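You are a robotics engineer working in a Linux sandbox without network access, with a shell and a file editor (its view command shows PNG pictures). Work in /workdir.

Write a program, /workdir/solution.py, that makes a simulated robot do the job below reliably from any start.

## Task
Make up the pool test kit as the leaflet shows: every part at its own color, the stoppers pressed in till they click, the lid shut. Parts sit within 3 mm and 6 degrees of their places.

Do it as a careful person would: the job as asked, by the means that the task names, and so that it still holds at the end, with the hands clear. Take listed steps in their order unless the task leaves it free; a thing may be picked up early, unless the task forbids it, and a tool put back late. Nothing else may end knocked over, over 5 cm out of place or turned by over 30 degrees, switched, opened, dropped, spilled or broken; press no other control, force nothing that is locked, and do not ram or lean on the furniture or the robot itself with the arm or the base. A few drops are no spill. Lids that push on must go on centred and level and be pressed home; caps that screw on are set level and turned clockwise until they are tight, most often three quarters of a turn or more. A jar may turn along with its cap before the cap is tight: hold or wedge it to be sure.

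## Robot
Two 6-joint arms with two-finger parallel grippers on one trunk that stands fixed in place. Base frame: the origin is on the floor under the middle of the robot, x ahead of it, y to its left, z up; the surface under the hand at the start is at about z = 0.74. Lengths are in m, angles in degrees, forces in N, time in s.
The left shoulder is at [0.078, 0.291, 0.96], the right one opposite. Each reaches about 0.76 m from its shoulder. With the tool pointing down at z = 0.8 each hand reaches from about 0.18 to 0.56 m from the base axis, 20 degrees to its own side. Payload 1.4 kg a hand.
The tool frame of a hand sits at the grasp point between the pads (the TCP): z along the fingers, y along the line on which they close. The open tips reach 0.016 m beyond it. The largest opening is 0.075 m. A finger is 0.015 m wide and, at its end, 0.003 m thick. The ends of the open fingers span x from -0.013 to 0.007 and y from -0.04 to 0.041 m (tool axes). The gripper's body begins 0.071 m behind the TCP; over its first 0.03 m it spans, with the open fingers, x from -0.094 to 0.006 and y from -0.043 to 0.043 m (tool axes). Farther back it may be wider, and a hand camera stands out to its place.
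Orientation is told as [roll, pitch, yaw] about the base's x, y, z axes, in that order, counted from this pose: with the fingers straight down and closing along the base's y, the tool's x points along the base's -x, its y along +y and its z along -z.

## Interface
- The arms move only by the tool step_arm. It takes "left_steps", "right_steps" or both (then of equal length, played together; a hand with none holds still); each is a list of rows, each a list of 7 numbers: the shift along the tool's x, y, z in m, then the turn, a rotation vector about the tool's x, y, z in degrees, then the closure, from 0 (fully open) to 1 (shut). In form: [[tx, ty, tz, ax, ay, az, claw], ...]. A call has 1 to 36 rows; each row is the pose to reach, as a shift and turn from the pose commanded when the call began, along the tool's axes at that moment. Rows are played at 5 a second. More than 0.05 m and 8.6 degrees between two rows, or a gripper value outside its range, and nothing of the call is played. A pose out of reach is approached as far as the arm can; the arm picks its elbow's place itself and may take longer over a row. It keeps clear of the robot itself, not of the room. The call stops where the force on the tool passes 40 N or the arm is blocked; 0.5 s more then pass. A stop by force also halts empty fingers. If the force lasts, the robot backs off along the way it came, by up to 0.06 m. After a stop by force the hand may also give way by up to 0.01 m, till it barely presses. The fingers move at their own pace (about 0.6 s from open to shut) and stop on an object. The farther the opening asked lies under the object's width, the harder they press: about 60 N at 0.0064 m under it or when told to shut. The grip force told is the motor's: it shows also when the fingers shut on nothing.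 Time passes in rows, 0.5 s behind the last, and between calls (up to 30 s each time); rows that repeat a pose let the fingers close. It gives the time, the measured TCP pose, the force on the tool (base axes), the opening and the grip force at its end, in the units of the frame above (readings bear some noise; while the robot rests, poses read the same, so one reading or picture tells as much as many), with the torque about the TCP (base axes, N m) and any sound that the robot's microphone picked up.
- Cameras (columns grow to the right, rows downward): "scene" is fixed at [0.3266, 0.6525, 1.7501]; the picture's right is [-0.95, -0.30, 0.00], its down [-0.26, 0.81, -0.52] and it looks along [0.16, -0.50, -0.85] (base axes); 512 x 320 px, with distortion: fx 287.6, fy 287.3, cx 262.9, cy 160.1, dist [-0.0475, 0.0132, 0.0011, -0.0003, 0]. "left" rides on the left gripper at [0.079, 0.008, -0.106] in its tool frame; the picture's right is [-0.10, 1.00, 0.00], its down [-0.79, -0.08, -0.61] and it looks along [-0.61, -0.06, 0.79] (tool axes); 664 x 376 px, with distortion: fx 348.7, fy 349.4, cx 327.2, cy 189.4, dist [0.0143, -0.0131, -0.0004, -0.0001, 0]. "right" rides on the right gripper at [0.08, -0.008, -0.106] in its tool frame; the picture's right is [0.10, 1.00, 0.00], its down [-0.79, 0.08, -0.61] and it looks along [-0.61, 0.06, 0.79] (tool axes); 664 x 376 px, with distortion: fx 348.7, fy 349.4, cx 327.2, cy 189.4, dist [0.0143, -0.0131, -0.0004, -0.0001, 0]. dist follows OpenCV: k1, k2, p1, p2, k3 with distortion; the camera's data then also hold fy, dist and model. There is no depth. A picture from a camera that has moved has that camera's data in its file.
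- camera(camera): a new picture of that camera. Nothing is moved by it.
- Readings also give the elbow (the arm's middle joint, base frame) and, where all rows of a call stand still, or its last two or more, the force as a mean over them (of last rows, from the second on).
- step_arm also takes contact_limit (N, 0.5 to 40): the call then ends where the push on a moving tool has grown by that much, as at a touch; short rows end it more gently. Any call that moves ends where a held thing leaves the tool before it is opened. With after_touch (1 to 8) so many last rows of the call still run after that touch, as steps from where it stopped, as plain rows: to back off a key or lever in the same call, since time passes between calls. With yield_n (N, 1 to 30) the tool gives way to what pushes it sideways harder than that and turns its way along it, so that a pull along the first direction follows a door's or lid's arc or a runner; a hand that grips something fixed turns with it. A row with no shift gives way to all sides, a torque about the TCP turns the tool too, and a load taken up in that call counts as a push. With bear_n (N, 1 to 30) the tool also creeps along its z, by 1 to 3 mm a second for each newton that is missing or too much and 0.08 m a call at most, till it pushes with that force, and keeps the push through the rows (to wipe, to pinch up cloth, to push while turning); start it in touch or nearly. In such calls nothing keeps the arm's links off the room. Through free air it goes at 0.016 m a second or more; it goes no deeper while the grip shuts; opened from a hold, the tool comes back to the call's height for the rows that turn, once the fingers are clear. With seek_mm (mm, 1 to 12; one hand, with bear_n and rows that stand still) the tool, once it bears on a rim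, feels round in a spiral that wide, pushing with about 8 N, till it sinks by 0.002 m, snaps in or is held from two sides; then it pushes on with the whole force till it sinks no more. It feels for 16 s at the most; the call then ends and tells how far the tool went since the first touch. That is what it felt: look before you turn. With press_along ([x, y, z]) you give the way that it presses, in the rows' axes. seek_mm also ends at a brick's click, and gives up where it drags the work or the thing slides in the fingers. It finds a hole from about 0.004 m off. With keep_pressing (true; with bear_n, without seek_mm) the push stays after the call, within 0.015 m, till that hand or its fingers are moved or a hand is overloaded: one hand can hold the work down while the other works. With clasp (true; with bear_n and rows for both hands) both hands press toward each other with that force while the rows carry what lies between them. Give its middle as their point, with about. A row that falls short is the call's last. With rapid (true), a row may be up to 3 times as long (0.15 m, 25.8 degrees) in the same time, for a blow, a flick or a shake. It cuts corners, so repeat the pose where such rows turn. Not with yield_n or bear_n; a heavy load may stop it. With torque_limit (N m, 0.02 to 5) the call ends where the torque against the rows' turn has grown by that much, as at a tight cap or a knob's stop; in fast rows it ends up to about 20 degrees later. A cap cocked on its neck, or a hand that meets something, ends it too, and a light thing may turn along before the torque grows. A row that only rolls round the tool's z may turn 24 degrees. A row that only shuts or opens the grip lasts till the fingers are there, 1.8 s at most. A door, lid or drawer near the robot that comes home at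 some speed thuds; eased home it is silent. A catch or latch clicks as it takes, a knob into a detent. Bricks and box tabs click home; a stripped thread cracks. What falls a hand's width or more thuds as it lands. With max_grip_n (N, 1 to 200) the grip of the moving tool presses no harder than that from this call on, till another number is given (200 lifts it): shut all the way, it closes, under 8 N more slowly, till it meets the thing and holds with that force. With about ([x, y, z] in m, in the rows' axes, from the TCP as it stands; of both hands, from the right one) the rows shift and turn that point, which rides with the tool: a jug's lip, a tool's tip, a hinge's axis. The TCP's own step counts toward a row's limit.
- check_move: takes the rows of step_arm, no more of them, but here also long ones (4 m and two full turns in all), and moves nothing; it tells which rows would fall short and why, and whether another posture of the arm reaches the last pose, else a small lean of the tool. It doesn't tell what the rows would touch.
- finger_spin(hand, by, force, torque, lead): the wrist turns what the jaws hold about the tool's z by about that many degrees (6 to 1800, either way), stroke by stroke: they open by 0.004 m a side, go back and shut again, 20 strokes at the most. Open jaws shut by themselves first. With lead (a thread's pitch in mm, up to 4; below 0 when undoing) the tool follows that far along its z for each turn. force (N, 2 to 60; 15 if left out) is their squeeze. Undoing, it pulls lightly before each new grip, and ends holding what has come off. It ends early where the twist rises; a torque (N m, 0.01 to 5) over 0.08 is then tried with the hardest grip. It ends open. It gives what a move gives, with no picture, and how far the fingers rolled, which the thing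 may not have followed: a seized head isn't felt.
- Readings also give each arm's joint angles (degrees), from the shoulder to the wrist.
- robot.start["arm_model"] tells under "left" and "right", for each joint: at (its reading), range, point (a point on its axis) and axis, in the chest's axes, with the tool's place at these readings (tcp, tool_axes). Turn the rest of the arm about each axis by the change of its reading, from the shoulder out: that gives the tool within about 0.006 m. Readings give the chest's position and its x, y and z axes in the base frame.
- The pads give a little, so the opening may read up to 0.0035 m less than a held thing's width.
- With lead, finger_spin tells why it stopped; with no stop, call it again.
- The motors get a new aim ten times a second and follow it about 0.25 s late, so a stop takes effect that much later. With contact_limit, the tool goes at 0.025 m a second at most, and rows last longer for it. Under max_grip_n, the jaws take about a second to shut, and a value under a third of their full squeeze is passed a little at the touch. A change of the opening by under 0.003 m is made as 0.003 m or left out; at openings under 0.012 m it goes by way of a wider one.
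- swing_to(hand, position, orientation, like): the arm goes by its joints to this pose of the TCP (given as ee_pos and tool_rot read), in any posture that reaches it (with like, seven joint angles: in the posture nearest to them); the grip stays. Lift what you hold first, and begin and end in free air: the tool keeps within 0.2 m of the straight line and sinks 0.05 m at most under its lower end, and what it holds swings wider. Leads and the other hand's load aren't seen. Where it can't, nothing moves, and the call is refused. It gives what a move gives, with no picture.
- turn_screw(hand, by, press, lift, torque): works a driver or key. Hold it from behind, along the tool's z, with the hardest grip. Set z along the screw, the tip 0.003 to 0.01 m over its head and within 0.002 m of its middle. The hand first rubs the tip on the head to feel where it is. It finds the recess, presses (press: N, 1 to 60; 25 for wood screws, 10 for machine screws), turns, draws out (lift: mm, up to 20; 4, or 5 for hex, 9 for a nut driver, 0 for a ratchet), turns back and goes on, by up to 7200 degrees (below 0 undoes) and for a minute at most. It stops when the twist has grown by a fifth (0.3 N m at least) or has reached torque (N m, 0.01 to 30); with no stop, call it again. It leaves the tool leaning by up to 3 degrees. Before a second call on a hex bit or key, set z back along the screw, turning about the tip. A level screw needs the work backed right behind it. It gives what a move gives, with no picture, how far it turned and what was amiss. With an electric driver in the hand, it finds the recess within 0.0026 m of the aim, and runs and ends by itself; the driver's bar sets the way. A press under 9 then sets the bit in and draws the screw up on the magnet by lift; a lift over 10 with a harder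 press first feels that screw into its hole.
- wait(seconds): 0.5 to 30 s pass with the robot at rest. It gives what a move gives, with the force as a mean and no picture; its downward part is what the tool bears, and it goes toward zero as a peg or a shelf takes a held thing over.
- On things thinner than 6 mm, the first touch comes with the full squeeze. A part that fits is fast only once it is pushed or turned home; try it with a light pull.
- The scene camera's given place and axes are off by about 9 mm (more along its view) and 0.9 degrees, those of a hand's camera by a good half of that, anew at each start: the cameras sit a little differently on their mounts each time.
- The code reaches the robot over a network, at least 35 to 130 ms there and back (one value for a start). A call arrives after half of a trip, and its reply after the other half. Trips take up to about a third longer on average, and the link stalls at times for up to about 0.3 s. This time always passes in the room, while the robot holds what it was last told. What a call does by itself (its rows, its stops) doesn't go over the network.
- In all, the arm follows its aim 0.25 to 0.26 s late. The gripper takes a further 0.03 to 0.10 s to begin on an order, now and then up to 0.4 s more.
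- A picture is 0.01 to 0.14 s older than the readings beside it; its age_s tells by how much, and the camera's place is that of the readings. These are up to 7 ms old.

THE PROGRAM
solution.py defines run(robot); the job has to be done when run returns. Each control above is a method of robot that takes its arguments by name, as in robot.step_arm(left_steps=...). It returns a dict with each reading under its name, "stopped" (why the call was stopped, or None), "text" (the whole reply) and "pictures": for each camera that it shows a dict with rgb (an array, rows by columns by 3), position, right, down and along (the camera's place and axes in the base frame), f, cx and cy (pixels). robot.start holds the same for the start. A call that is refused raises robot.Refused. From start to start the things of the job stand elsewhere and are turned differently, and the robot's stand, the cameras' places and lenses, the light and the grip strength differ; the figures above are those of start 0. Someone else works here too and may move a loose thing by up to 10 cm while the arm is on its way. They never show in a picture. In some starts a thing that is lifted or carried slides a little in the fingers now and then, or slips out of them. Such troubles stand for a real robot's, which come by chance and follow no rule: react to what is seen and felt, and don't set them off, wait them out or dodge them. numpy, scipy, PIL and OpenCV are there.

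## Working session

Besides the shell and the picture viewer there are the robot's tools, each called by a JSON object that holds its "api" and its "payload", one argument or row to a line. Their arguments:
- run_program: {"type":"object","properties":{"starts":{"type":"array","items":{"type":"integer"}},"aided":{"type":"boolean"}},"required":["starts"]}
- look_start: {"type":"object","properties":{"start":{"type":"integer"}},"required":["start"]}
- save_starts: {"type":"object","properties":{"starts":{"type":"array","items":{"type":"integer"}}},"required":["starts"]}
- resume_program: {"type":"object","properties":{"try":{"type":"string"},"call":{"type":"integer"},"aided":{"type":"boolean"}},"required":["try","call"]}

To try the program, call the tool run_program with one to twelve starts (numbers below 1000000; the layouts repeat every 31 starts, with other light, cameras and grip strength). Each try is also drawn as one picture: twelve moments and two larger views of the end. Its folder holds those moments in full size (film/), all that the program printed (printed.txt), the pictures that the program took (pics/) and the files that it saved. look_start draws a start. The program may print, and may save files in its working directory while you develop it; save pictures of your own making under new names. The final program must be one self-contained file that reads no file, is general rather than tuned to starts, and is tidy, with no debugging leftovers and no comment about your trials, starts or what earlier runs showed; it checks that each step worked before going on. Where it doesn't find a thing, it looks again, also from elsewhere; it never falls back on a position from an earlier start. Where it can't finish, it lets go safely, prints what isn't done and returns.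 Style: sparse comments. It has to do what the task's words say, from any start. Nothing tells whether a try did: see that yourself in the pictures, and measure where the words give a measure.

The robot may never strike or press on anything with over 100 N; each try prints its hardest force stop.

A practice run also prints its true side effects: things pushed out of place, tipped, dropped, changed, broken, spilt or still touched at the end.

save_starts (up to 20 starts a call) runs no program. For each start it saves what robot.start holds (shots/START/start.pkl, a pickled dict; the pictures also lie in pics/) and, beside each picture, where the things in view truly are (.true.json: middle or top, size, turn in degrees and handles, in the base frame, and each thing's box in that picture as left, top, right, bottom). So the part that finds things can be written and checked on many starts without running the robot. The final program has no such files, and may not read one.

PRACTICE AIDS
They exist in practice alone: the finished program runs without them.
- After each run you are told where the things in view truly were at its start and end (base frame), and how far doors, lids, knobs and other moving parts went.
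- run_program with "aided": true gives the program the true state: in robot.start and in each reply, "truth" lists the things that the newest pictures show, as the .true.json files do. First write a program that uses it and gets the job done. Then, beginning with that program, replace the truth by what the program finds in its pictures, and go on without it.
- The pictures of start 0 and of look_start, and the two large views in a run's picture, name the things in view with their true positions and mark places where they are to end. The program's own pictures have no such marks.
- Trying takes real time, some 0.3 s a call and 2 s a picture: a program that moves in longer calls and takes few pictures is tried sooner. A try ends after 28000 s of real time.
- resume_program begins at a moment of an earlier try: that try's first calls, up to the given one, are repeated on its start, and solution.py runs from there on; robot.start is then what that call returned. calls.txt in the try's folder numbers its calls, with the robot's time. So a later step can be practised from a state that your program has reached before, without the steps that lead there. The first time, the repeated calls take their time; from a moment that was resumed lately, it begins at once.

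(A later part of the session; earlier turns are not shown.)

{"api": "run_program", "payload": {
  "starts": [0,7,4,5],
  "aided": true
}}

```text
start 0: the program ran to its end; ended at 1696 s after 1146 calls; force stops 0; side effects: none; picture: runs/022_start0/film.png
truly, at the start (base frame, m): green reagent bottle middle [0.336, 0.347, 0.782], turned 141.0 degrees; red reagent bottle middle [0.437, 0.454, 0.782], turned -66.0 degrees; purple reagent bottle middle [0.326, 0.143, 0.782], turned 30.0 degrees; yellow reagent bottle middle [0.492, 0.375, 0.782], turned 167.0 degrees; black reagent bottle middle [0.593, 0.447, 0.782], turned -20.0 degrees; blue reagent bottle middle [0.448, 0.316, 0.782], turned 129.0 degrees; pink reagent bottle middle [0.429, 0.523, 0.782], turned 13.0 degrees; orange reagent bottle middle [0.607, 0.551, 0.782], turned -2.0 degrees; large brown reagent bottle middle [0.438, -0.341, 0.788], turned 107.0 degrees; large white reagent bottle middle [0.675, -0.304, 0.788], turned -121.0 degrees; twin comparator block middle [0.691, -0.116, 0.78], turned -106.0 degrees; red color slide middle [0.505, -0.119, 0.79], turned -114.0 degrees; yellow color slide middle [0.526, -0.074, 0.79], turned -114.0 degrees; sample tube middle [0.343, -0.269, 0.778], turned 119.0 degrees; stirrer middle [0.486, -0.166, 0.792], turned -114.0 degrees; red stopper middle [0.389, -0.051, 0.751], turned 92.0 degrees
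truly, at the end (base frame, m): green reagent bottle middle [0.494, 0.196, 0.786], turned 50.0 degrees; red reagent bottle middle [0.545, 0.243, 0.786], turned -136.0 degrees; purple reagent bottle middle [0.495, 0.104, 0.786], turned 39.0 degrees; yellow reagent bottle middle [0.545, 0.104, 0.786], turned 136.0 degrees; black reagent bottle middle [0.546, 0.152, 0.786], turned -60.0 degrees; blue reagent bottle middle [0.492, 0.149, 0.786], turned 58.0 degrees; pink reagent bottle middle [0.492, 0.242, 0.786], turned -87.0 degrees; orange reagent bottle middle [0.546, 0.196, 0.786], turned -33.0 degrees; large brown reagent bottle middle [0.544, 0.06, 0.792], turned 127.0 degrees; large white reagent bottle middle [0.545, 0.009, 0.792], turned -82.0 degrees; twin comparator block middle [0.439, 0.124, 0.784], turned -89.0 degrees; red color slide middle [0.439, 0.139, 0.796], turned -88.0 degrees; yellow color slide middle [0.44, 0.11, 0.796], turned -91.0 degrees; sample tube middle [0.492, 0.058, 0.782], turned 150.0 degrees; stirrer middle [0.496, 0.011, 0.79], turned -94.0 degrees; red stopper middle [0.438, 0.163, 0.832], turned 117.0 degrees
truly, parts that move: test kit lid turns from 0 (shut) to 110 (open) degrees: 110 at the start, 110 to 110 on the way, 110 at the end
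-0.18 -0.  ] 
[1076 160s]  plan 2.213 entry 0.193 own 0.8 station 0 1
[1076 160s] red stopper left tilt 15.0 0.024 lid False open 0.048
[1080 160s]  seen 0.96 24 [-1.15 -0.63 -0.12 -0.23 -0.01 -0.  ]
[1083 160s]  seen 0.838 31 [-0.39 -0.58 -0.33 -0.19  0.14 -0.  ]
[1084 160s]  gap 22.0 60.8 [ 1.3 -1.1  0.9]
[1087 160s]  held 0.757 28 [  1.15  -0.45  -1.19   0.32 -19.07  -0.78]
[1087 160s]  plan 0.233 entry 0.0 own 0.0 station 0 1
[1091 160s]  held 0.657 23 [  0.88  -0.14  -0.75   1.42 -10.84  -0.31]
[1091 160s]  case 0.909 60 [ 1.79  0.94  0.9  -0.06  3.3  14.17]
[1091 160s]  host 0.77 107 [  0.44  -0.17  -0.18 -19.94   1.8    4.36]
[1091 160s]  rel [ -1.39  -3.8   27.59  19.45 -25.17 -15.54]
[1097 161s]  held 0.676 23 [  0.45  -0.    -0.35   1.53 -10.39  -0.08]
[1097 161s]  case 0.905 57 [ 1.71  0.67  0.22  1.11  1.65 15.29]
[1097 161s]  host 0.719 87 [  0.34   0.2   -0.06 -14.15   5.46   2.14]
[1097 161s]  rel [ -1.03  -0.36  13.85  -4.97 -11.89   4.24]
[1102 161s]  down [-0.92  0.58 -3.87] [ 0.8 -0.6  6.9] {}
[1103 161s]  down [-0.95  0.66 -4.15] [ 0.1 -0.2  6.2] {}
[1104 161s]  press 0.02 [-1.2   0.51 -3.21] [ 1.3 -1.1 13.4] 
[1105 161s]  press 0.028 [-1.5   0.57 -2.66] [ 0.   0.6 15.7] 
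[1106 161s]  press 0.036 [-1.63  0.47 -2.18] [-1.4 -0.4 18.6] 
[1107 161s]  press 0.044 [-1.71  0.98 -1.91] [-0.6  1.2 21.5] 
[1108 161s]  press 0.052 [-1.79  0.42 -1.34] [-3.2  1.  25.6] 
[1109 161s]  press 0.06 [-1.48  0.65 -0.36] [-4.2  2.  28.7] 
[1110 161s]  press 0.068 [-0.65  0.55  3.26] [-7.3  2.  29.8] 
[1116 161s]  seen 0.632 12 [ 1.88  0.16  0.01 -0.   -0.06  0.  ]
[1120 161s]  press 0.02 [ 2.08  0.58 -6.05] [ 3.1 -1.2 12. ] 
[1121 161s]  press 0.028 [ 2.35  0.49 -5.56] [ 3.2 -1.3 14.8] 
[1122 161s]  press 0.036 [ 2.86  1.4  -4.97] [-1.9  0.8 17. ] 
[1123 161s]  press 0.044 [ 2.82  0.95 -4.34] [-3.7  0.9 19. ] 
[1124 161s]  press 0.052 [ 2.39  0.13 -3.93] [-0.6  0.3 24.9] 
[1125 161s]  press 0.06 [ 2.47  0.55 -3.55] [-1.   0.4 26.7] 
[1126 161s]  press 0.068 [ 2.44  0.26 -3.04] [-2.   0.6 28.4] 
[1127 161s]  press 0.076 [ 4.21 -0.6   0.22] [-1.5  0.2 31.4] 
No click was heard from the red stopper.
[1131 161s]  case 0.919 137 [ 2.13  0.73  0.48  0.98 -3.6  15.52]
[1131 161s]  host 0.814 162 [  0.19  -0.22   0.04 -20.09  -2.05   0.28]
[1131 161s]  done 0.429 9 [ 1.2  -1.27 -0.34  1.02 -2.85  0.  ] true [0.437, 0.163, 0.832] tilt 26 z [0.815, 0.85]
[1137 162s]  tab 0.05 23
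[1139 162s]  led 0.05 [-3.54  1.4   1.45] [ 1.1 -2.9 -0.1] {}
[1143 162s]  released thud

start 7: the program ran to its end; ended at 1498 s after 893 calls; force stops 0; side effects: none; picture: runs/022_start7/film.png
truly, at the start (base frame, m): green reagent bottle middle [0.375, 0.271, 0.782], turned 36.0 degrees; red reagent bottle middle [0.479, 0.391, 0.782], turned -131.0 degrees; purple reagent bottle middle [0.233, 0.064, 0.782], turned 138.0 degrees; yellow reagent bottle middle [0.57, 0.088, 0.782], turned 130.0 degrees; black reagent bottle middle [0.475, 0.241, 0.782], turned 168.0 degrees; pink reagent bottle middle [0.412, 0.183, 0.782], turned 125.0 degrees; orange reagent bottle middle [0.265, 0.328, 0.782], turned 95.0 degrees; large brown reagent bottle middle [0.54, -0.239, 0.788], turned -9.0 degrees; large white reagent bottle middle [0.613, -0.195, 0.788], turned -77.0 degrees; twin comparator block middle [0.423, -0.488, 0.78], turned -167.0 degrees; red color slide middle [0.425, -0.357, 0.79], turned -85.0 degrees; yellow color slide middle [0.42, -0.307, 0.79], turned -85.0 degrees; sample tube middle [0.294, -0.236, 0.778], turned 166.0 degrees; stirrer middle [0.431, -0.406, 0.792], turned -85.0 degrees; red stopper middle [0.331, -0.358, 0.751], turned 102.0 degrees; yellow stopper middle [0.282, -0.361, 0.751], turned 82.0 degrees
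truly, at the end (base frame, m): green reagent bottle middle [0.393, 0.046, 0.786], turned -26.0 degrees; red reagent bottle middle [0.445, 0.092, 0.786], turned 165.0 degrees; purple reagent bottle middle [0.393, -0.045, 0.786], turned 86.0 degrees; yellow reagent bottle middle [0.446, -0.045, 0.786], turned 170.0 degrees; black reagent bottle middle [0.446, 0.001, 0.786], turned 136.0 degrees; blue reagent bottle middle [0.393, 0.001, 0.786], turned -54.0 degrees; pink reagent bottle middle [0.392, 0.093, 0.786], turned 75.0 degrees; orange reagent bottle middle [0.445, 0.047, 0.786], turned -7.0 degrees; large brown reagent bottle middle [0.443, -0.09, 0.792], turned 50.0 degrees; large white reagent bottle middle [0.443, -0.14, 0.792], turned -129.0 degrees; twin comparator block middle [0.338, -0.024, 0.784], turned -90.0 degrees; red color slide middle [0.338, -0.009, 0.796], turned -90.0 degrees; yellow color slide middle [0.338, -0.039, 0.796], turned -90.0 degrees; sample tube middle [0.391, -0.09, 0.782], turned 165.0 degrees; stirrer middle [0.391, -0.14, 0.79], turned -41.0 degrees; red stopper middle [0.338, 0.016, 0.827], turned -159.0 degrees
truly, parts that move: test kit lid turns from 0 (shut) to 110 (open) degrees: 110 at the start, 110 to 110 on the way, 110 at the end
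[829 172s]  down [-1.79 -0.97 -4.51] [2.4 2.7 6.4] {}
[830 172s]  down [-1.8  -0.43 -4.13] [-1.4 -1.1  5.6] {}
[831 172s]  down [-1.55 -1.1  -4.21] [0.5 0.1 6.1] {}
[832 172s]  down [-1.95 -0.97 -4.33] [2.2 0.6 5.5] {}
[835 172s]  held 0.706 24 [-0.15  0.07  0.17 -0.83 -2.91  0.05]
[835 172s]  case 0.986 69 [ 0.42  0.02  0.76 -2.03  3.26  2.85]
[835 172s]  host 0.828 72 [ -0.53  -0.14  -0.1    2.19 -10.38   3.46]
[835 172s]  rel [-4.12  1.54 11.46  4.94 11.52 -2.26]
[840 172s]  down [-1.15 -1.53  1.09] [ 0.7 -0.5  3. ] {}
[841 172s]  down [-1.15 -1.53  1.19] [0.3 1.  4.7] {}
[842 172s]  press 0.02 [-1.23 -2.12  2.89] [ 2.1  1.3 12. ] 
[843 172s]  press 0.028 [-1.29 -2.15  4.33] [-0.1 -0.8 16. ] snap
[848 172s]  case 0.957 66 [ 1.6  -1.44  0.31 -0.02  1.86 -1.81]
[848 172s]  host 0.871 121 [ -0.45  -0.02  -0.15  -5.16 -12.9   10.93]
[848 172s]  done 0.571 12 [ 0.32 -0.03  0.61 -4.46  3.19 -0.  ] 
[848 174s]  plan 1.889 entry 0.039 own 0.8 station 0 1
[848 174s] red stopper right tilt 15.0 0.024 lid False open 0.048
[851 174s]  seen 1.0 24 [-0.83  0.01 -0.11 -0.17 -0.07 -0.  ]
[855 174s]  seen 0.833 30 [-0.12  0.72  0.34  0.02 -0.14 -0.  ]
[856 174s]  gap 22.4 56.8 [0.2 0.2 1. ]
[859 174s]  held 0.405 15 [  0.67   0.32  -0.37   2.93 -20.01   0.22]
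[859 174s]  plan 0.748 entry 0.0 own 0.0 station 0 1
[863 174s]  held 0.765 26 [  0.55   0.06  -0.8   -1.36 -12.66   0.12]
[863 174s]  case 0.958 46 [ 0.47 -0.25 -0.   -1.07  3.23  0.96]
[863 174s]  host 0.704 69 [ -0.32   0.07  -0.48  -7.71 -10.85   5.39]
[863 174s]  rel [ -0.41  -0.69  29.85 -18.73 -30.47  -8.67]
[868 174s]  held 0.735 25 [  0.65  -0.07  -0.36  -3.72 -14.91   0.05]
[868 174s]  case 1.0 55 [ 0.69 -0.12  0.43  0.31  4.8   2.42]
[868 175s]  host 0.783 94 [ -0.24   0.01  -0.95  -8.54 -17.1    4.53]
[868 175s]  rel [  0.48   0.23  13.22  -4.36 -20.37  -1.98]
[872 175s]  down [-1.09 -1.28 -1.01] [1.1 0.1 4.6] {}
[873 175s]  down [-0.63 -1.67 -1.26] [ 0.4 -0.3  3.9] {}
[874 175s]  press 0.02 [-0.75 -2.1   0.47] [ 2.2  1.2 11.2] 
[875 175s]  press 0.028 [-0.41 -2.3   1.37] [-1.3 -3.  13.1] 
[876 175s]  press 0.036 [-0.91 -2.22  2.28] [ 0.5  0.  15.6] snap
[881 175s]  case 0.919 57 [ 1.64 -1.29  0.57 -0.12  2.59 -1.92]
[881 175s]  host 0.64 55 [ -0.52   0.61  -0.08 -11.58  -7.26   0.15]
[881 175s]  done 0.474 9 [-0.1   0.26  1.32  0.26 -0.15 -0.  ] true [0.338, 0.016, 0.827] tilt 0 z [0.816, 0.838]
[886 175s]  tab 0.05 17
[887 175s]  led 0.05 [4.11 0.46 2.89] [-3.8 -4.2 -0.7] {}
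[890 175s]  released thud

start 4: the program ran to its end; ended at 1176 s after 733 calls; force stops 0; side effects: none; picture: runs/022_start4/film.png
truly, at the start (base frame, m): green reagent bottle middle [0.412, 0.363, 0.782], turned 176.0 degrees; red reagent bottle middle [0.39, 0.31, 0.782], turned 109.0 degrees; purple reagent bottle middle [0.353, 0.028, 0.782], turned -84.0 degrees; yellow reagent bottle middle [0.508, 0.423, 0.782], turned -10.0 degrees; black reagent bottle middle [0.362, 0.127, 0.782], turned 27.0 degrees; blue reagent bottle middle [0.475, 0.317, 0.782], turned -88.0 degrees; pink reagent bottle middle [0.67, 0.219, 0.782], turned -178.0 degrees; orange reagent bottle middle [0.335, 0.245, 0.782], turned 121.0 degrees; large brown reagent bottle middle [0.452, -0.325, 0.788], turned -9.0 degrees; large white reagent bottle middle [0.704, -0.267, 0.788], turned 61.0 degrees; twin comparator block middle [0.447, -0.222, 0.78], turned -21.0 degrees; red color slide middle [0.58, -0.251, 0.79], turned -69.0 degrees; yellow color slide middle [0.562, -0.205, 0.79], turned -69.0 degrees; sample tube middle [0.332, -0.044, 0.778], turned -54.0 degrees; stirrer middle [0.599, -0.297, 0.792], turned -69.0 degrees; red stopper middle [0.347, -0.26, 0.751], turned 73.0 degrees
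truly, at the end (base frame, m): green reagent bottle middle [0.493, 0.096, 0.786], turned 125.0 degrees; red reagent bottle middle [0.545, 0.142, 0.786], turned 64.0 degrees; purple reagent bottle middle [0.493, 0.005, 0.786], turned -95.0 degrees; yellow reagent bottle middle [0.545, 0.005, 0.786], turned -51.0 degrees; black reagent bottle middle [0.545, 0.05, 0.786], turned 16.0 degrees; blue reagent bottle middle [0.493, 0.05, 0.786], turned -139.0 degrees; pink reagent bottle middle [0.493, 0.142, 0.786], turned 131.0 degrees; orange reagent bottle middle [0.545, 0.096, 0.786], turned 109.0 degrees; large brown reagent bottle middle [0.543, -0.041, 0.792], turned 70.0 degrees; large white reagent bottle middle [0.542, -0.09, 0.792], turned 120.0 degrees; twin comparator block middle [0.455, -0.177, 0.754], turned -18.0 degrees; red color slide middle [0.579, -0.252, 0.79], turned -70.0 degrees; yellow color slide middle [0.562, -0.205, 0.79], turned -70.0 degrees; sample tube middle [0.491, -0.041, 0.782], turned -65.0 degrees; stirrer middle [0.455, -0.098, 0.769], turned -79.0 degrees; red stopper middle [0.347, -0.26, 0.751], turned 73.0 degrees
truly, parts that move: test kit lid turns from 0 (shut) to 110 (open) degrees: 110 at the start, 110 to 110 on the way, 110 at the end
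0.026 lid False open 0.05
[657 142s]  seen 0.963 26 [ 2.93 -1.43  0.07  0.01 -0.21  0.  ]
[660 142s]  seen 0.59 23 [ 1.13  0.73 -0.68  0.   -0.5   0.03]
[661 142s]  gap 23.9 53.3 [-0.9 -0.3  1.9]
[664 142s]  held 0.462 18 [  1.82  -0.26   0.41  -0.5  -29.23  -0.29]
[664 142s]  plan 0.176 entry 0.0 own 0.0 station 0 1
[668 142s]  held 0.541 20 [  0.49   0.08  -0.36   1.22 -22.5    0.05]
[668 142s]  case 0.93 93 [ 0.62 -0.04  0.06 -1.96  1.22 -2.94]
[668 142s]  host 0.659 58 [ 0.12  0.63  0.23 -3.51  6.64 -0.  ]
[668 142s]  rel [ -0.84   0.35  29.16   3.42 -38.3    5.16]
[672 142s]  held 0.541 20 [  0.36   0.01  -0.37   0.37 -10.82  -0.  ]
[672 143s]  case 0.887 86 [ 0.89 -0.17  0.52 -2.84  1.37 -2.11]
[672 143s]  host 0.584 45 [ 0.28  0.48  0.12 -5.03  4.37  0.  ]
[672 143s]  rel [-0.25 -0.34 10.87  2.33 -7.61 -2.49]
[674 143s]  down [-3.18 -1.36 -0.7 ] [3.2 2.2 3.6] {}
[675 143s]  down [-3.04 -1.98 -1.25] [6.8 4.6 3.4] {}
[676 143s]  press 0.02 [-4.25 -2.86  0.05] [5.6 3.3 8.2] 
[677 143s]  press 0.028 [-3.6  -2.35  1.09] [2.  0.9 9.7] 
[678 143s]  press 0.036 [-3.57 -2.42  1.47] [-1.2 -1.  11.2] 
[679 143s]  press 0.044 [-3.74 -1.73  2.55] [-3.4 -2.6 13.1] 
[680 143s]  press 0.052 [-3.67 -2.62  3.64] [ 0.5 -0.6 16.3] snap
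[685 143s]  case 0.947 108 [-0.46  0.29  0.82 -1.22  1.68 -0.91]
[685 143s]  host 0.348 23 [ 0.54  0.59  0.09 -5.76  5.44  0.  ]
[685 143s]  done 1.0 23 [ 0.25  0.16  2.73 -4.83 -1.76  0.  ] 
[685 143s]  plan 2.972 entry 1.693 own 1.0 station 0 1
[685 143s] block left tilt 50.0 0.028 lid False open 0.052
[689 143s]  seen 0.573 133 [-2.86 -2.21 -3.79 -0.33  0.74 -3.53]
[692 144s]  seen 0.0 0 [ 0. -0.  0.  0.  0.  0.]
block: the block was not between the fingers; trying again.
[693 144s] survey 5 0.0 0.0
[709 149s]  candidates block ['0.91 0.442,-0.227 0', '0.71 0.452,-0.229 0', '0.69 0.434,-0.221 0']
[709 149s]  plan 2.978 entry 1.699 own 1.0 station 0 1
[709 149s] block left tilt 50.0 0.028 lid False open 0.052
[713 150s]  seen 0.612 142 [-3.53 -3.39 -3.94  0.41  0.48 -3.57]
[717 150s]  seen 0.0 0 [ 0. -0.  0.  0.  0. -0.]
[718 150s]  gap 27.9 38.8 [ 0.  -0.8  0.6]
block: the left arm was stopped: stopped in row 8 (left hand): the held thing left the tool; the commanded pose is now the measured one; trying again.
[720 150s] survey 4 0.0 0.0
[733 153s]  candidates block ['0.77 0.438,-0.219 2', '0.16 0.535,-0.229 0', '0.15 0.523,-0.274 0']
[733 153s]  plan inf entry inf own 4.333 station 0 1
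Stopped: no grip brings the block to its place.

start 5: the program crashed; ended at 1040 s after 627 calls; force stops 0; side effects: tk slide red is still touched; picture: runs/022_start5/film.png
truly, at the start (base frame, m): green reagent bottle middle [0.502, 0.274, 0.782], turned -7.0 degrees; red reagent bottle middle [0.647, 0.209, 0.782], turned 23.0 degrees; purple reagent bottle middle [0.345, 0.256, 0.782], turned 54.0 degrees; yellow reagent bottle middle [0.392, 0.313, 0.782], turned -10.0 degrees; black reagent bottle middle [0.578, 0.313, 0.782], turned -16.0 degrees; blue reagent bottle middle [0.327, 0.096, 0.782], turned 174.0 degrees; pink reagent bottle middle [0.275, 0.366, 0.782], turned 143.0 degrees; orange reagent bottle middle [0.368, 0.191, 0.782], turned -123.0 degrees; large brown reagent bottle middle [0.443, -0.381, 0.788], turned 143.0 degrees; large white reagent bottle middle [0.413, -0.495, 0.788], turned 125.0 degrees; twin comparator block middle [0.392, -0.258, 0.78], turned -94.0 degrees; red color slide middle [0.58, -0.304, 0.79], turned -85.0 degrees; yellow color slide middle [0.576, -0.254, 0.79], turned -85.0 degrees; sample tube middle [0.6, -0.182, 0.778], turned 125.0 degrees; stirrer middle [0.586, -0.353, 0.792], turned -85.0 degrees; red stopper middle [0.374, -0.345, 0.751], turned 1.0 degrees
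truly, at the end (base frame, m): green reagent bottle middle [0.443, 0.047, 0.786], turned -87.0 degrees; red reagent bottle middle [0.495, 0.092, 0.786], turned -24.0 degrees; purple reagent bottle middle [0.443, -0.046, 0.786], turned 24.0 degrees; yellow reagent bottle middle [0.494, -0.046, 0.786], turned -51.0 degrees; black reagent bottle middle [0.495, 0.001, 0.786], turned -46.0 degrees; blue reagent bottle middle [0.444, 0.001, 0.786], turned 144.0 degrees; pink reagent bottle middle [0.442, 0.093, 0.786], turned 22.0 degrees; orange reagent bottle middle [0.495, 0.046, 0.786], turned -123.0 degrees; large brown reagent bottle middle [0.492, -0.09, 0.792], turned -148.0 degrees; large white reagent bottle middle [0.493, -0.14, 0.792], turned -156.0 degrees; red color slide middle [0.404, 0.0, 0.868], turned -81.0 degrees; stirrer middle [0.441, -0.14, 0.79], turned -61.0 degrees; red stopper middle [0.374, -0.345, 0.751], turned 1.0 degrees; yellow stopper middle [0.319, -0.329, 0.751], turned 22.0 degrees; teal stopper middle [0.44, -0.091, 0.823], turned -52.0 degrees; test kit case middle [0.443, -0.025, 0.762], turned -90.0 degrees
606 142s]  host 0.826 57 [  0.28   0.4   -0.04 -11.88   3.66  -0.77]
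[606 142s]  rel [   4.73  -26.47   67.21 -201.92   -2.24   -1.79]
[611 142s]  down [ -1.99  -0.   -49.29] [1.2 0.8 5.8] {}
[612 142s]  down [ -3.05  -0.05 -48.96] [-1.9 -0.9  3. ] {}
[613 142s]  down [ -3.85  -1.22 -49.06] [-0.8 -0.3  4.6] {}
[614 142s]  down [ -4.73  -1.97 -48.79] [-0.6  0.   2.8] {}
[617 142s]  held 0.681 64 [ -0.03  -2.64   0.11 -35.63  -1.52   0.38]
[617 142s]  case 0.375 9 [-1.8   2.46  2.94 -1.92 -1.04  2.23]
[617 143s]  host 0.838 31 [ 0.   -1.44 -0.39 25.04 -1.93  1.13]
[617 143s]  rel [  6.16   1.94  50.28 -73.98  -9.09   1.14]
[622 143s]  down [ -2.34  -3.25 -45.53] [-2.1 -1.3  1.9] {}
[623 143s]  down [-14.46  -6.87 -43.3 ] [-2.8 -1.6 13.2] {}
[624 143s]  down [-18.71  -7.23 -43.05] [-3.4 -1.7 10.4] {}
[625 143s]  down [-21.22  -7.95 -42.73] [-1.4 -1.4  9.7] {}
[626 143s]  down [-23.02  -8.77 -42.77] [-0.8 -0.7  9.4] {}
Traceback (most recent call last):
  File "solution.py", line 2154, in run
    job.install(part)
    ~~~~~~~~~~~^^^^^^
  File "solution.py", line 2082, in install
    self.deliver(part)
    ~~~~~~~~~~~~^^^^^^
  File "solution.py", line 1968, in deliver
    self.insert(arm, part, reach, inv(self.base_of(part)) @ goal)
    ~~~~~~~~~~~^^^^^^^^^^^^^^^^^^^^^^^^^^^^^^^^^^^^^^^^^^^^^^^^^^
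  File "solution.py", line 2021, in insert
    arm.glide([shift(z=rim + 0.008) @ tool])
    ~~~~~~~~~^^^^^^^^^^^^^^^^^^^^^^^^^^^^^^^
  File "solution.py", line 1173, in glide
    self.play(joints, **options)
    ~~~~~~~~~^^^^^^^^^^^^^^^^^^^
  File "solution.py", line 1146, in play
    self.send(forward(self.side, np.array(path))[0], **options)
    ~~~~~~~~~^^^^^^^^^^^^^^^^^^^^^^^^^^^^^^^^^^^^^^^^^^^^^^^^^^
  File "solution.py", line 1138, in send
    self.read(self.robot.step_arm(**{f'{self.name}_steps': rows}, **options))
              ~~~~~~~~~~~~~~~~~~~^^^^^^^^^^^^^^^^^^^^^^^^^^^^^^^^^^^^^^^^^^^
  File "solution.py", line 2180, in call
    s.n+=1; r=getattr(s.r,k)(**kw)
              ~~~~~~~~~~~~~~^^^^^^
Refused: row 1 steps farther than a row can; nothing moved
```

View /workdir/runs/022_start7/film.png

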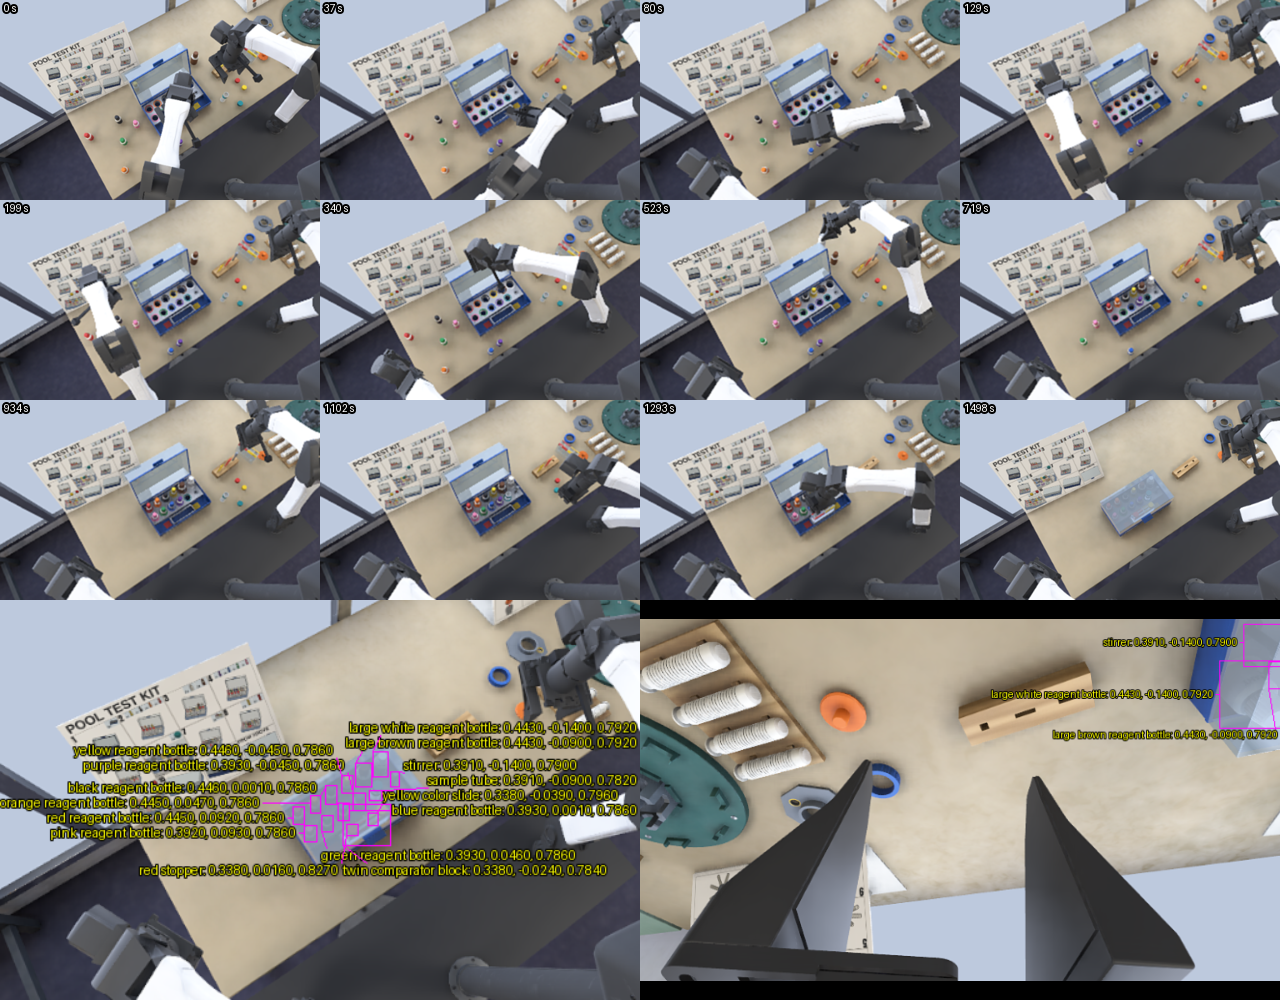

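```bash
cd /workdir; for s in 0 7 4 5; do echo == $s; grep -n "trying\|Stopped\|No click\| done \|closer\|slid\b" runs/022_start$s/printed.txt | cut -c1-150 | sed 's/\[ */[/; s/  */ /g' ; done
```

```text
== 0
37:[115 83s] done 0.756 59 [-0.23 -0.36 0.44 2.17 -6.04 -0. ] true [0.543, 0.105, 0.786] tilt 0 z [0.744, 0.829]
54:[145 87s] done 0.756 59 [ 0.92 -0.19 -0.11 -3.9 12.4 -0. ] true [0.545, 0.152, 0.786] tilt 0 z [0.744, 0.829]
71:[177 90s] done 0.692 54 [ 1.5 -1.01 -0.37 7.16 19.91 -0. ] true [0.545, 0.196, 0.786] tilt 0 z [0.744, 0.829]
88:[203 94s] done 0.744 58 [ 0.59 -0.08 0.61 0.3 3.45 0. ] true [0.545, 0.243, 0.786] tilt 0 z [0.744, 0.829]
112:[247 98s] done 0.816 84 [ -0.16 -0.6 0.76 -17.25 21.41 -0. ] true [0.543, 0.01, 0.792] tilt 0 z [0.744, 0.84]
129:[278 100s] done 0.64 55 [ 0.54 0.76 -0.6 -8.28 2.83 0. ] true [0.543, 0.061, 0.792] tilt 0 z [0.744, 0.84]
146:[304 111s] done 0.788 63 [ 0.5 0.37 2.02 -2.66 -6.76 0. ] true [0.494, 0.105, 0.786] tilt 0 z [0.744, 0.829]
163:[331 116s] done 0.8 64 [-0.54 -0.69 0.46 5.16 -5.54 -0. ] true [0.492, 0.15, 0.786] tilt 0 z [0.744, 0.829]
180:[363 125s] done 0.812 65 [ 0.76 -0.44 0.52 3.97 2.64 -0. ] true [0.493, 0.197, 0.786] tilt 0 z [0.744, 0.829]
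197:[394 129s] done 0.712 57 [ 0.08 -0.23 1.67 -14.24 -4.12 -0. ] true [0.492, 0.243, 0.786] tilt 0 z [0.744, 0.829]
229:stirrer: the stirrer did not go in; trying again.
256:stirrer: the stirrer did not go in; trying again.
283:stirrer: the stirrer did not go in; trying again.
310:stirrer: the stirrer did not go in; trying again.
337:stirrer: the stirrer did not go in; trying again.
364:stirrer: the stirrer did not go in; trying again.
391:stirrer: the stirrer did not go in; trying again.
418:stirrer: the stirrer did not go in; trying again.
445:stirrer: the stirrer did not go in; trying again.
472:stirrer: the stirrer did not go in; trying again.
499:stirrer: the stirrer did not go in; trying again.
513:[849 143s] done 0.653 47 [ 0.37 0.52 1.49 -3.64 9.5 0. ] true [0.495, 0.013, 0.79] tilt 7 z [0.743, 0.837]
530:[877 145s] done 0.796 74 [ 0.78 -0.24 0.38 -16.67 11.34 0. ] true [0.493, 0.06, 0.782] tilt 0 z [0.744, 0.82]
554:[909 148s] done 1.0 31 [-0.26 0.42 0.76 -0.04 -0.22 0. ] 
582:[953 151s] done 0.875 203 [-0.16 0.28 1.01 -7.82 -0.14 14.91] true [0.438, 0.123, 0.784] tilt 0 z [0.744, 0.824]
607:[992 152s] done 0.9 36 [ -0.27 -0.19 -0.8 -2.53 -4.11 -10.07] true [0.439, 0.109, 0.796] tilt 0 z [0.752, 0.84]
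646:[1041 154s] done 0.806 25 [-0.2 -0.18 -0.53 4.07 -2.46 1.89] true [0.438, 0.137, 0.796] tilt 0 z [0.752, 0.84]
671:[1076 157s] done 0.724 21 [-0.09 0.36 0.03 -2.94 -0.18 -0. ] 
705:No click was heard from the red stopper.
708:[1131 161s] done 0.429 9 [ 1.2 -1.27 -0.34 1.02 -2.85 0. ] true [0.437, 0.163, 0.832] tilt 26 z [0.815, 0.85]
== 7
7:[101 17s] closer ['0.88 0.567,0.070 0']
17:[117 29s] closer ['0.67 0.478,0.227 0', '0.35 0.133,0.301 0']
23:[123 61s] closer ['0.61 0.280,-0.241 0']
48:[161 86s] done 0.782 61 [ 1.24 -1.31 -0.68 18.63 25.15 0. ] true [0.445, -0.046, 0.786] tilt 0 z [0.744, 0.829]
65:[193 89s] done 0.731 57 [ 0.49 -0.15 0.86 5.37 0.78 -0. ] true [0.445, 0.0, 0.786] tilt 0 z [0.744, 0.829]
82:[221 95s] done 0.692 54 [ 0.68 -0.36 0.78 3.02 -0.17 -0. ] true [0.445, 0.046, 0.786] tilt 0 z [0.744, 0.829]
99:[251 99s] done 0.744 58 [ 0.59 -1.06 0.49 -0.57 3. -0. ] true [0.445, 0.092, 0.786] tilt 0 z [0.744, 0.829]
116:[280 101s] done 0.795 58 [-0.2 -0.23 1.22 -4.7 14.81 0. ] true [0.443, -0.14, 0.792] tilt 0 z [0.744, 0.84]
133:[308 104s] done 0.776 59 [ 0.45 -0.89 2.47 3.58 -6.22 0. ] true [0.443, -0.09, 0.792] tilt 0 z [0.744, 0.84]
150:[338 111s] done 0.775 62 [ 0.39 -0.05 0.61 -1.59 5.56 -0. ] true [0.393, -0.045, 0.786] tilt 0 z [0.744, 0.829]
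156:blue: the fingers missed the blue; trying again.
164:blue: the fingers missed the blue; trying again.
172:blue: the fingers missed the blue; trying again.
191:[464 138s] done 0.769 60 [ 0.77 -0.24 -0. 0.69 10.16 -0. ] true [0.393, 0.001, 0.786] tilt 0 z [0.744, 0.829]
208:[493 141s] done 0.738 59 [ 0.91 -0.31 0.72 5.69 1.95 -0. ] true [0.393, 0.046, 0.786] tilt 0 z [0.744, 0.829]
225:[521 144s] done 0.756 59 [ -0.11 -0.31 1.55 -12.42 -3.91 -0. ] true [0.392, 0.093, 0.786] tilt 0 z [0.744, 0.829]
242:[550 146s] done 0.817 58 [ 0.22 0.41 3.06 3.15 13.76 0. ] true [0.393, -0.14, 0.79] tilt 2 z [0.744, 0.836]
246:tube: the tube was not where it had been; trying again.
250:[573 150s] closer ['0.69 0.277,-0.241 0']
267:[599 153s] done 0.774 72 [ 0.32 0.54 -0.05 -6.77 17.53 0. ] true [0.391, -0.09, 0.782] tilt 0 z [0.744, 0.82]
272:teal stopper: the teal stopper was not between the fingers; trying again.
297:[658 160s] done 1.0 23 [-0.62 -0.65 1.43 -0.18 -2.73 0. ] 
303:block: the right arm was stopped: stopped in row 5 (right hand): the held thing left the tool; the commanded pose is now the measured one; trying 
325:[715 165s] done 0.855 183 [ 0.15 0.71 0.92 -5.11 -4.28 -0.41] true [0.338, -0.025, 0.784] tilt 0 z [0.744, 0.824]
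345:[744 166s] done 0.952 40 [ 0.47 -0.23 -0.36 3.45 8.3 -6.92] true [0.338, -0.04, 0.796] tilt 0 z [0.752, 0.84]
366:[771 168s] done 0.903 28 [-0.05 0.19 -0.19 7.7 -0.89 0.92] true [0.338, -0.009, 0.796] tilt 0 z [0.752, 0.84]
402:yellow stopper: the yellow stopper did not go in; trying again.
427:[848 172s] done 0.571 12 [ 0.32 -0.03 0.61 -4.46 3.19 -0. ] 
450:[881 175s] done 0.474 9 [-0.1 0.26 1.32 0.26 -0.15 -0. ] true [0.338, 0.016, 0.827] tilt 0 z [0.816, 0.838]
== 4
10:[95 19s] closer ['0.65 0.352,0.022 0']
18:[108 41s] closer ['0.58 0.446,-0.329 0', '0.81 0.447,-0.330 0']
21:[114 46s] closer ['0.54 0.577,-0.259 0']
28:[139 70s] closer ['0.57 0.699,-0.276 0', '0.40 0.708,0.186 0', '0.32 0.814,0.156 0']
48:[168 87s] done 0.795 62 [ 0.63 -0.08 0.49 0.78 4.87 -0. ] true [0.545, 0.005, 0.786] tilt 0 z [0.744, 0.829]
65:[197 90s] done 0.705 55 [ 0.77 -0.54 0.36 -2.91 4.51 0. ] true [0.545, 0.051, 0.786] tilt 0 z [0.744, 0.829]
83:[228 95s] done 0.688 53 [ 0.72 -0.96 -0.18 4.08 4.28 -0. ] true [0.544, 0.096, 0.786] tilt 0 z [0.744, 0.829]
100:[257 99s] done 0.821 64 [ 0.5 -0.2 1. 6.36 2.67 0. ] true [0.545, 0.142, 0.786] tilt 0 z [0.744, 0.829]
118:[291 103s] done 0.756 59 [ 0.58 -0.01 1.57 -2.23 8.92 -0. ] true [0.542, -0.09, 0.792] tilt 0 z [0.744, 0.84]
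135:[317 106s] done 0.696 32 [ 1.18 -0.29 0.97 1.61 2.19 0. ] true [0.542, -0.041, 0.792] tilt 0 z [0.744, 0.84]
152:[347 119s] done 0.671 53 [ 0.58 0.11 0.4 3.52 9.78 -0. ] true [0.493, 0.005, 0.786] tilt 0 z [0.744, 0.829]
169:[379 124s] done 0.782 61 [ 0.85 -0.76 0.45 -1.04 5.03 0. ] true [0.493, 0.05, 0.786] tilt 0 z [0.744, 0.829]
186:[411 129s] done 0.718 56 [ 0.34 -1.19 0.63 -5.51 7.87 -0. ] true [0.493, 0.096, 0.786] tilt 0 z [0.744, 0.829]
220:pink: the pink did not go in; trying again.
249:pink: the pink did not go in; trying again.
272:[545 135s] done 0.812 56 [ 0.76 0.67 2.06 -7.39 14.39 0. ] true [0.493, 0.142, 0.786] tilt 0 z [0.744, 0.829]
281:[561 136s] slid 0.691 67 [ 13.08 1.49 -0.25 13.23 -166.52 2.47]
308:stirrer: the stirrer did not go in; trying again.
328:[626 138s] done 0.338 24 [ -0.01 -0.01 0.04 -11.24 -4.48 -0. ] true [0.455, -0.098, 0.769] tilt 71 z [0.745, 0.793]
345:[654 140s] done 0.742 69 [-0.3 -0.04 1.09 -8.11 5.84 -0. ] true [0.49, -0.041, 0.782] tilt 0 z [0.744, 0.82]
370:[685 143s] done 1.0 23 [ 0.25 0.16 2.73 -4.83 -1.76 0. ] 
375:block: the block was not between the fingers; trying again.
383:block: the left arm was stopped: stopped in row 8 (left hand): the held thing left the tool; the commanded pose is now the measured one; trying ag
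387:Stopped: no grip brings the block to its place.
== 5
7:[95 18s] closer ['0.61 0.398,0.308 0']
17:[108 29s] closer ['0.65 0.587,0.305 0', '0.30 0.132,-0.426 0']
21:[114 46s] closer ['0.64 0.582,-0.308 0']
29:[120 87s] closer ['0.91 0.375,-0.348 0']
46:[150 92s] done 0.833 65 [ 0.26 -0.67 0.27 6.47 0.61 -0. ] true [0.494, -0.046, 0.786] tilt 0 z [0.744, 0.829]
63:[179 94s] done 0.667 52 [ 0.54 -0.48 -0.17 -5.03 17.18 0. ] true [0.495, 0.001, 0.786] tilt 0 z [0.744, 0.829]
80:[209 99s] done 0.654 51 [ 0.42 -0.68 -0.01 10.18 4.82 -0. ] true [0.494, 0.046, 0.786] tilt 0 z [0.744, 0.829]
97:[240 101s] done 0.831 64 [ 0.94 0. 0.38 9.52 1.95 -0. ] true [0.495, 0.092, 0.786] tilt 0 z [0.744, 0.829]
114:[270 106s] done 0.766 82 [ 0.91 0.65 0.73 -11.32 6.67 -0. ] true [0.492, -0.14, 0.792] tilt 0 z [0.744, 0.84]
131:[301 109s] done 0.62 49 [ 0.38 -1.12 2.92 8.89 -9.96 0. ] true [0.492, -0.09, 0.792] tilt 0 z [0.744, 0.84]
148:[329 115s] done 0.8 64 [-0.13 -0.06 2. -6.17 -5.13 -0. ] true [0.443, -0.046, 0.786] tilt 0 z [0.744, 0.829]
165:[361 124s] done 0.769 60 [ 0.64 0.29 0.86 3.61 4.43 -0. ] true [0.443, 0.001, 0.786] tilt 0 z [0.744, 0.829]
182:[389 128s] done 0.711 54 [ 0.2 -0.37 0.03 4.34 4.67 0. ] true [0.442, 0.047, 0.786] tilt 0 z [0.744, 0.829]
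199:[417 132s] done 0.692 54 [-0.34 -0.14 1.8 -9.04 0.53 -0. ] true [0.442, 0.092, 0.786] tilt 0 z [0.744, 0.829]
216:[444 133s] done 0.714 50 [ -0.83 -0.2 1.57 -2.15 -10.49 -0. ] true [0.44, -0.14, 0.79] tilt 0 z [0.744, 0.836]
237:[484 135s] done 0.892 83 [ -0.14 0.61 0.34 -12.31 23.46 -0. ] true [0.441, -0.09, 0.782] tilt 0 z [0.744, 0.82]
261:[513 138s] done 1.0 23 [-0.45 -0.4 1.53 1.38 -0.36 0. ] 
280:[544 139s] done 0.915 204 [ 0.02 0.56 0.08 -7.45 -0.39 -0.65] true [0.388, -0.026, 0.784] tilt 0 z [0.744, 0.824]
301:[576 141s] done 1.0 29 [ 0.58 -0.07 -2.29 1.59 -3.19 1.31] true [0.386, -0.04, 0.796] tilt 0 z [0.752, 0.84]
323:[606 142s] slid 0.75 72 [ -0.54 -20.66 4.38 -222.57 11.72 3.04]
```

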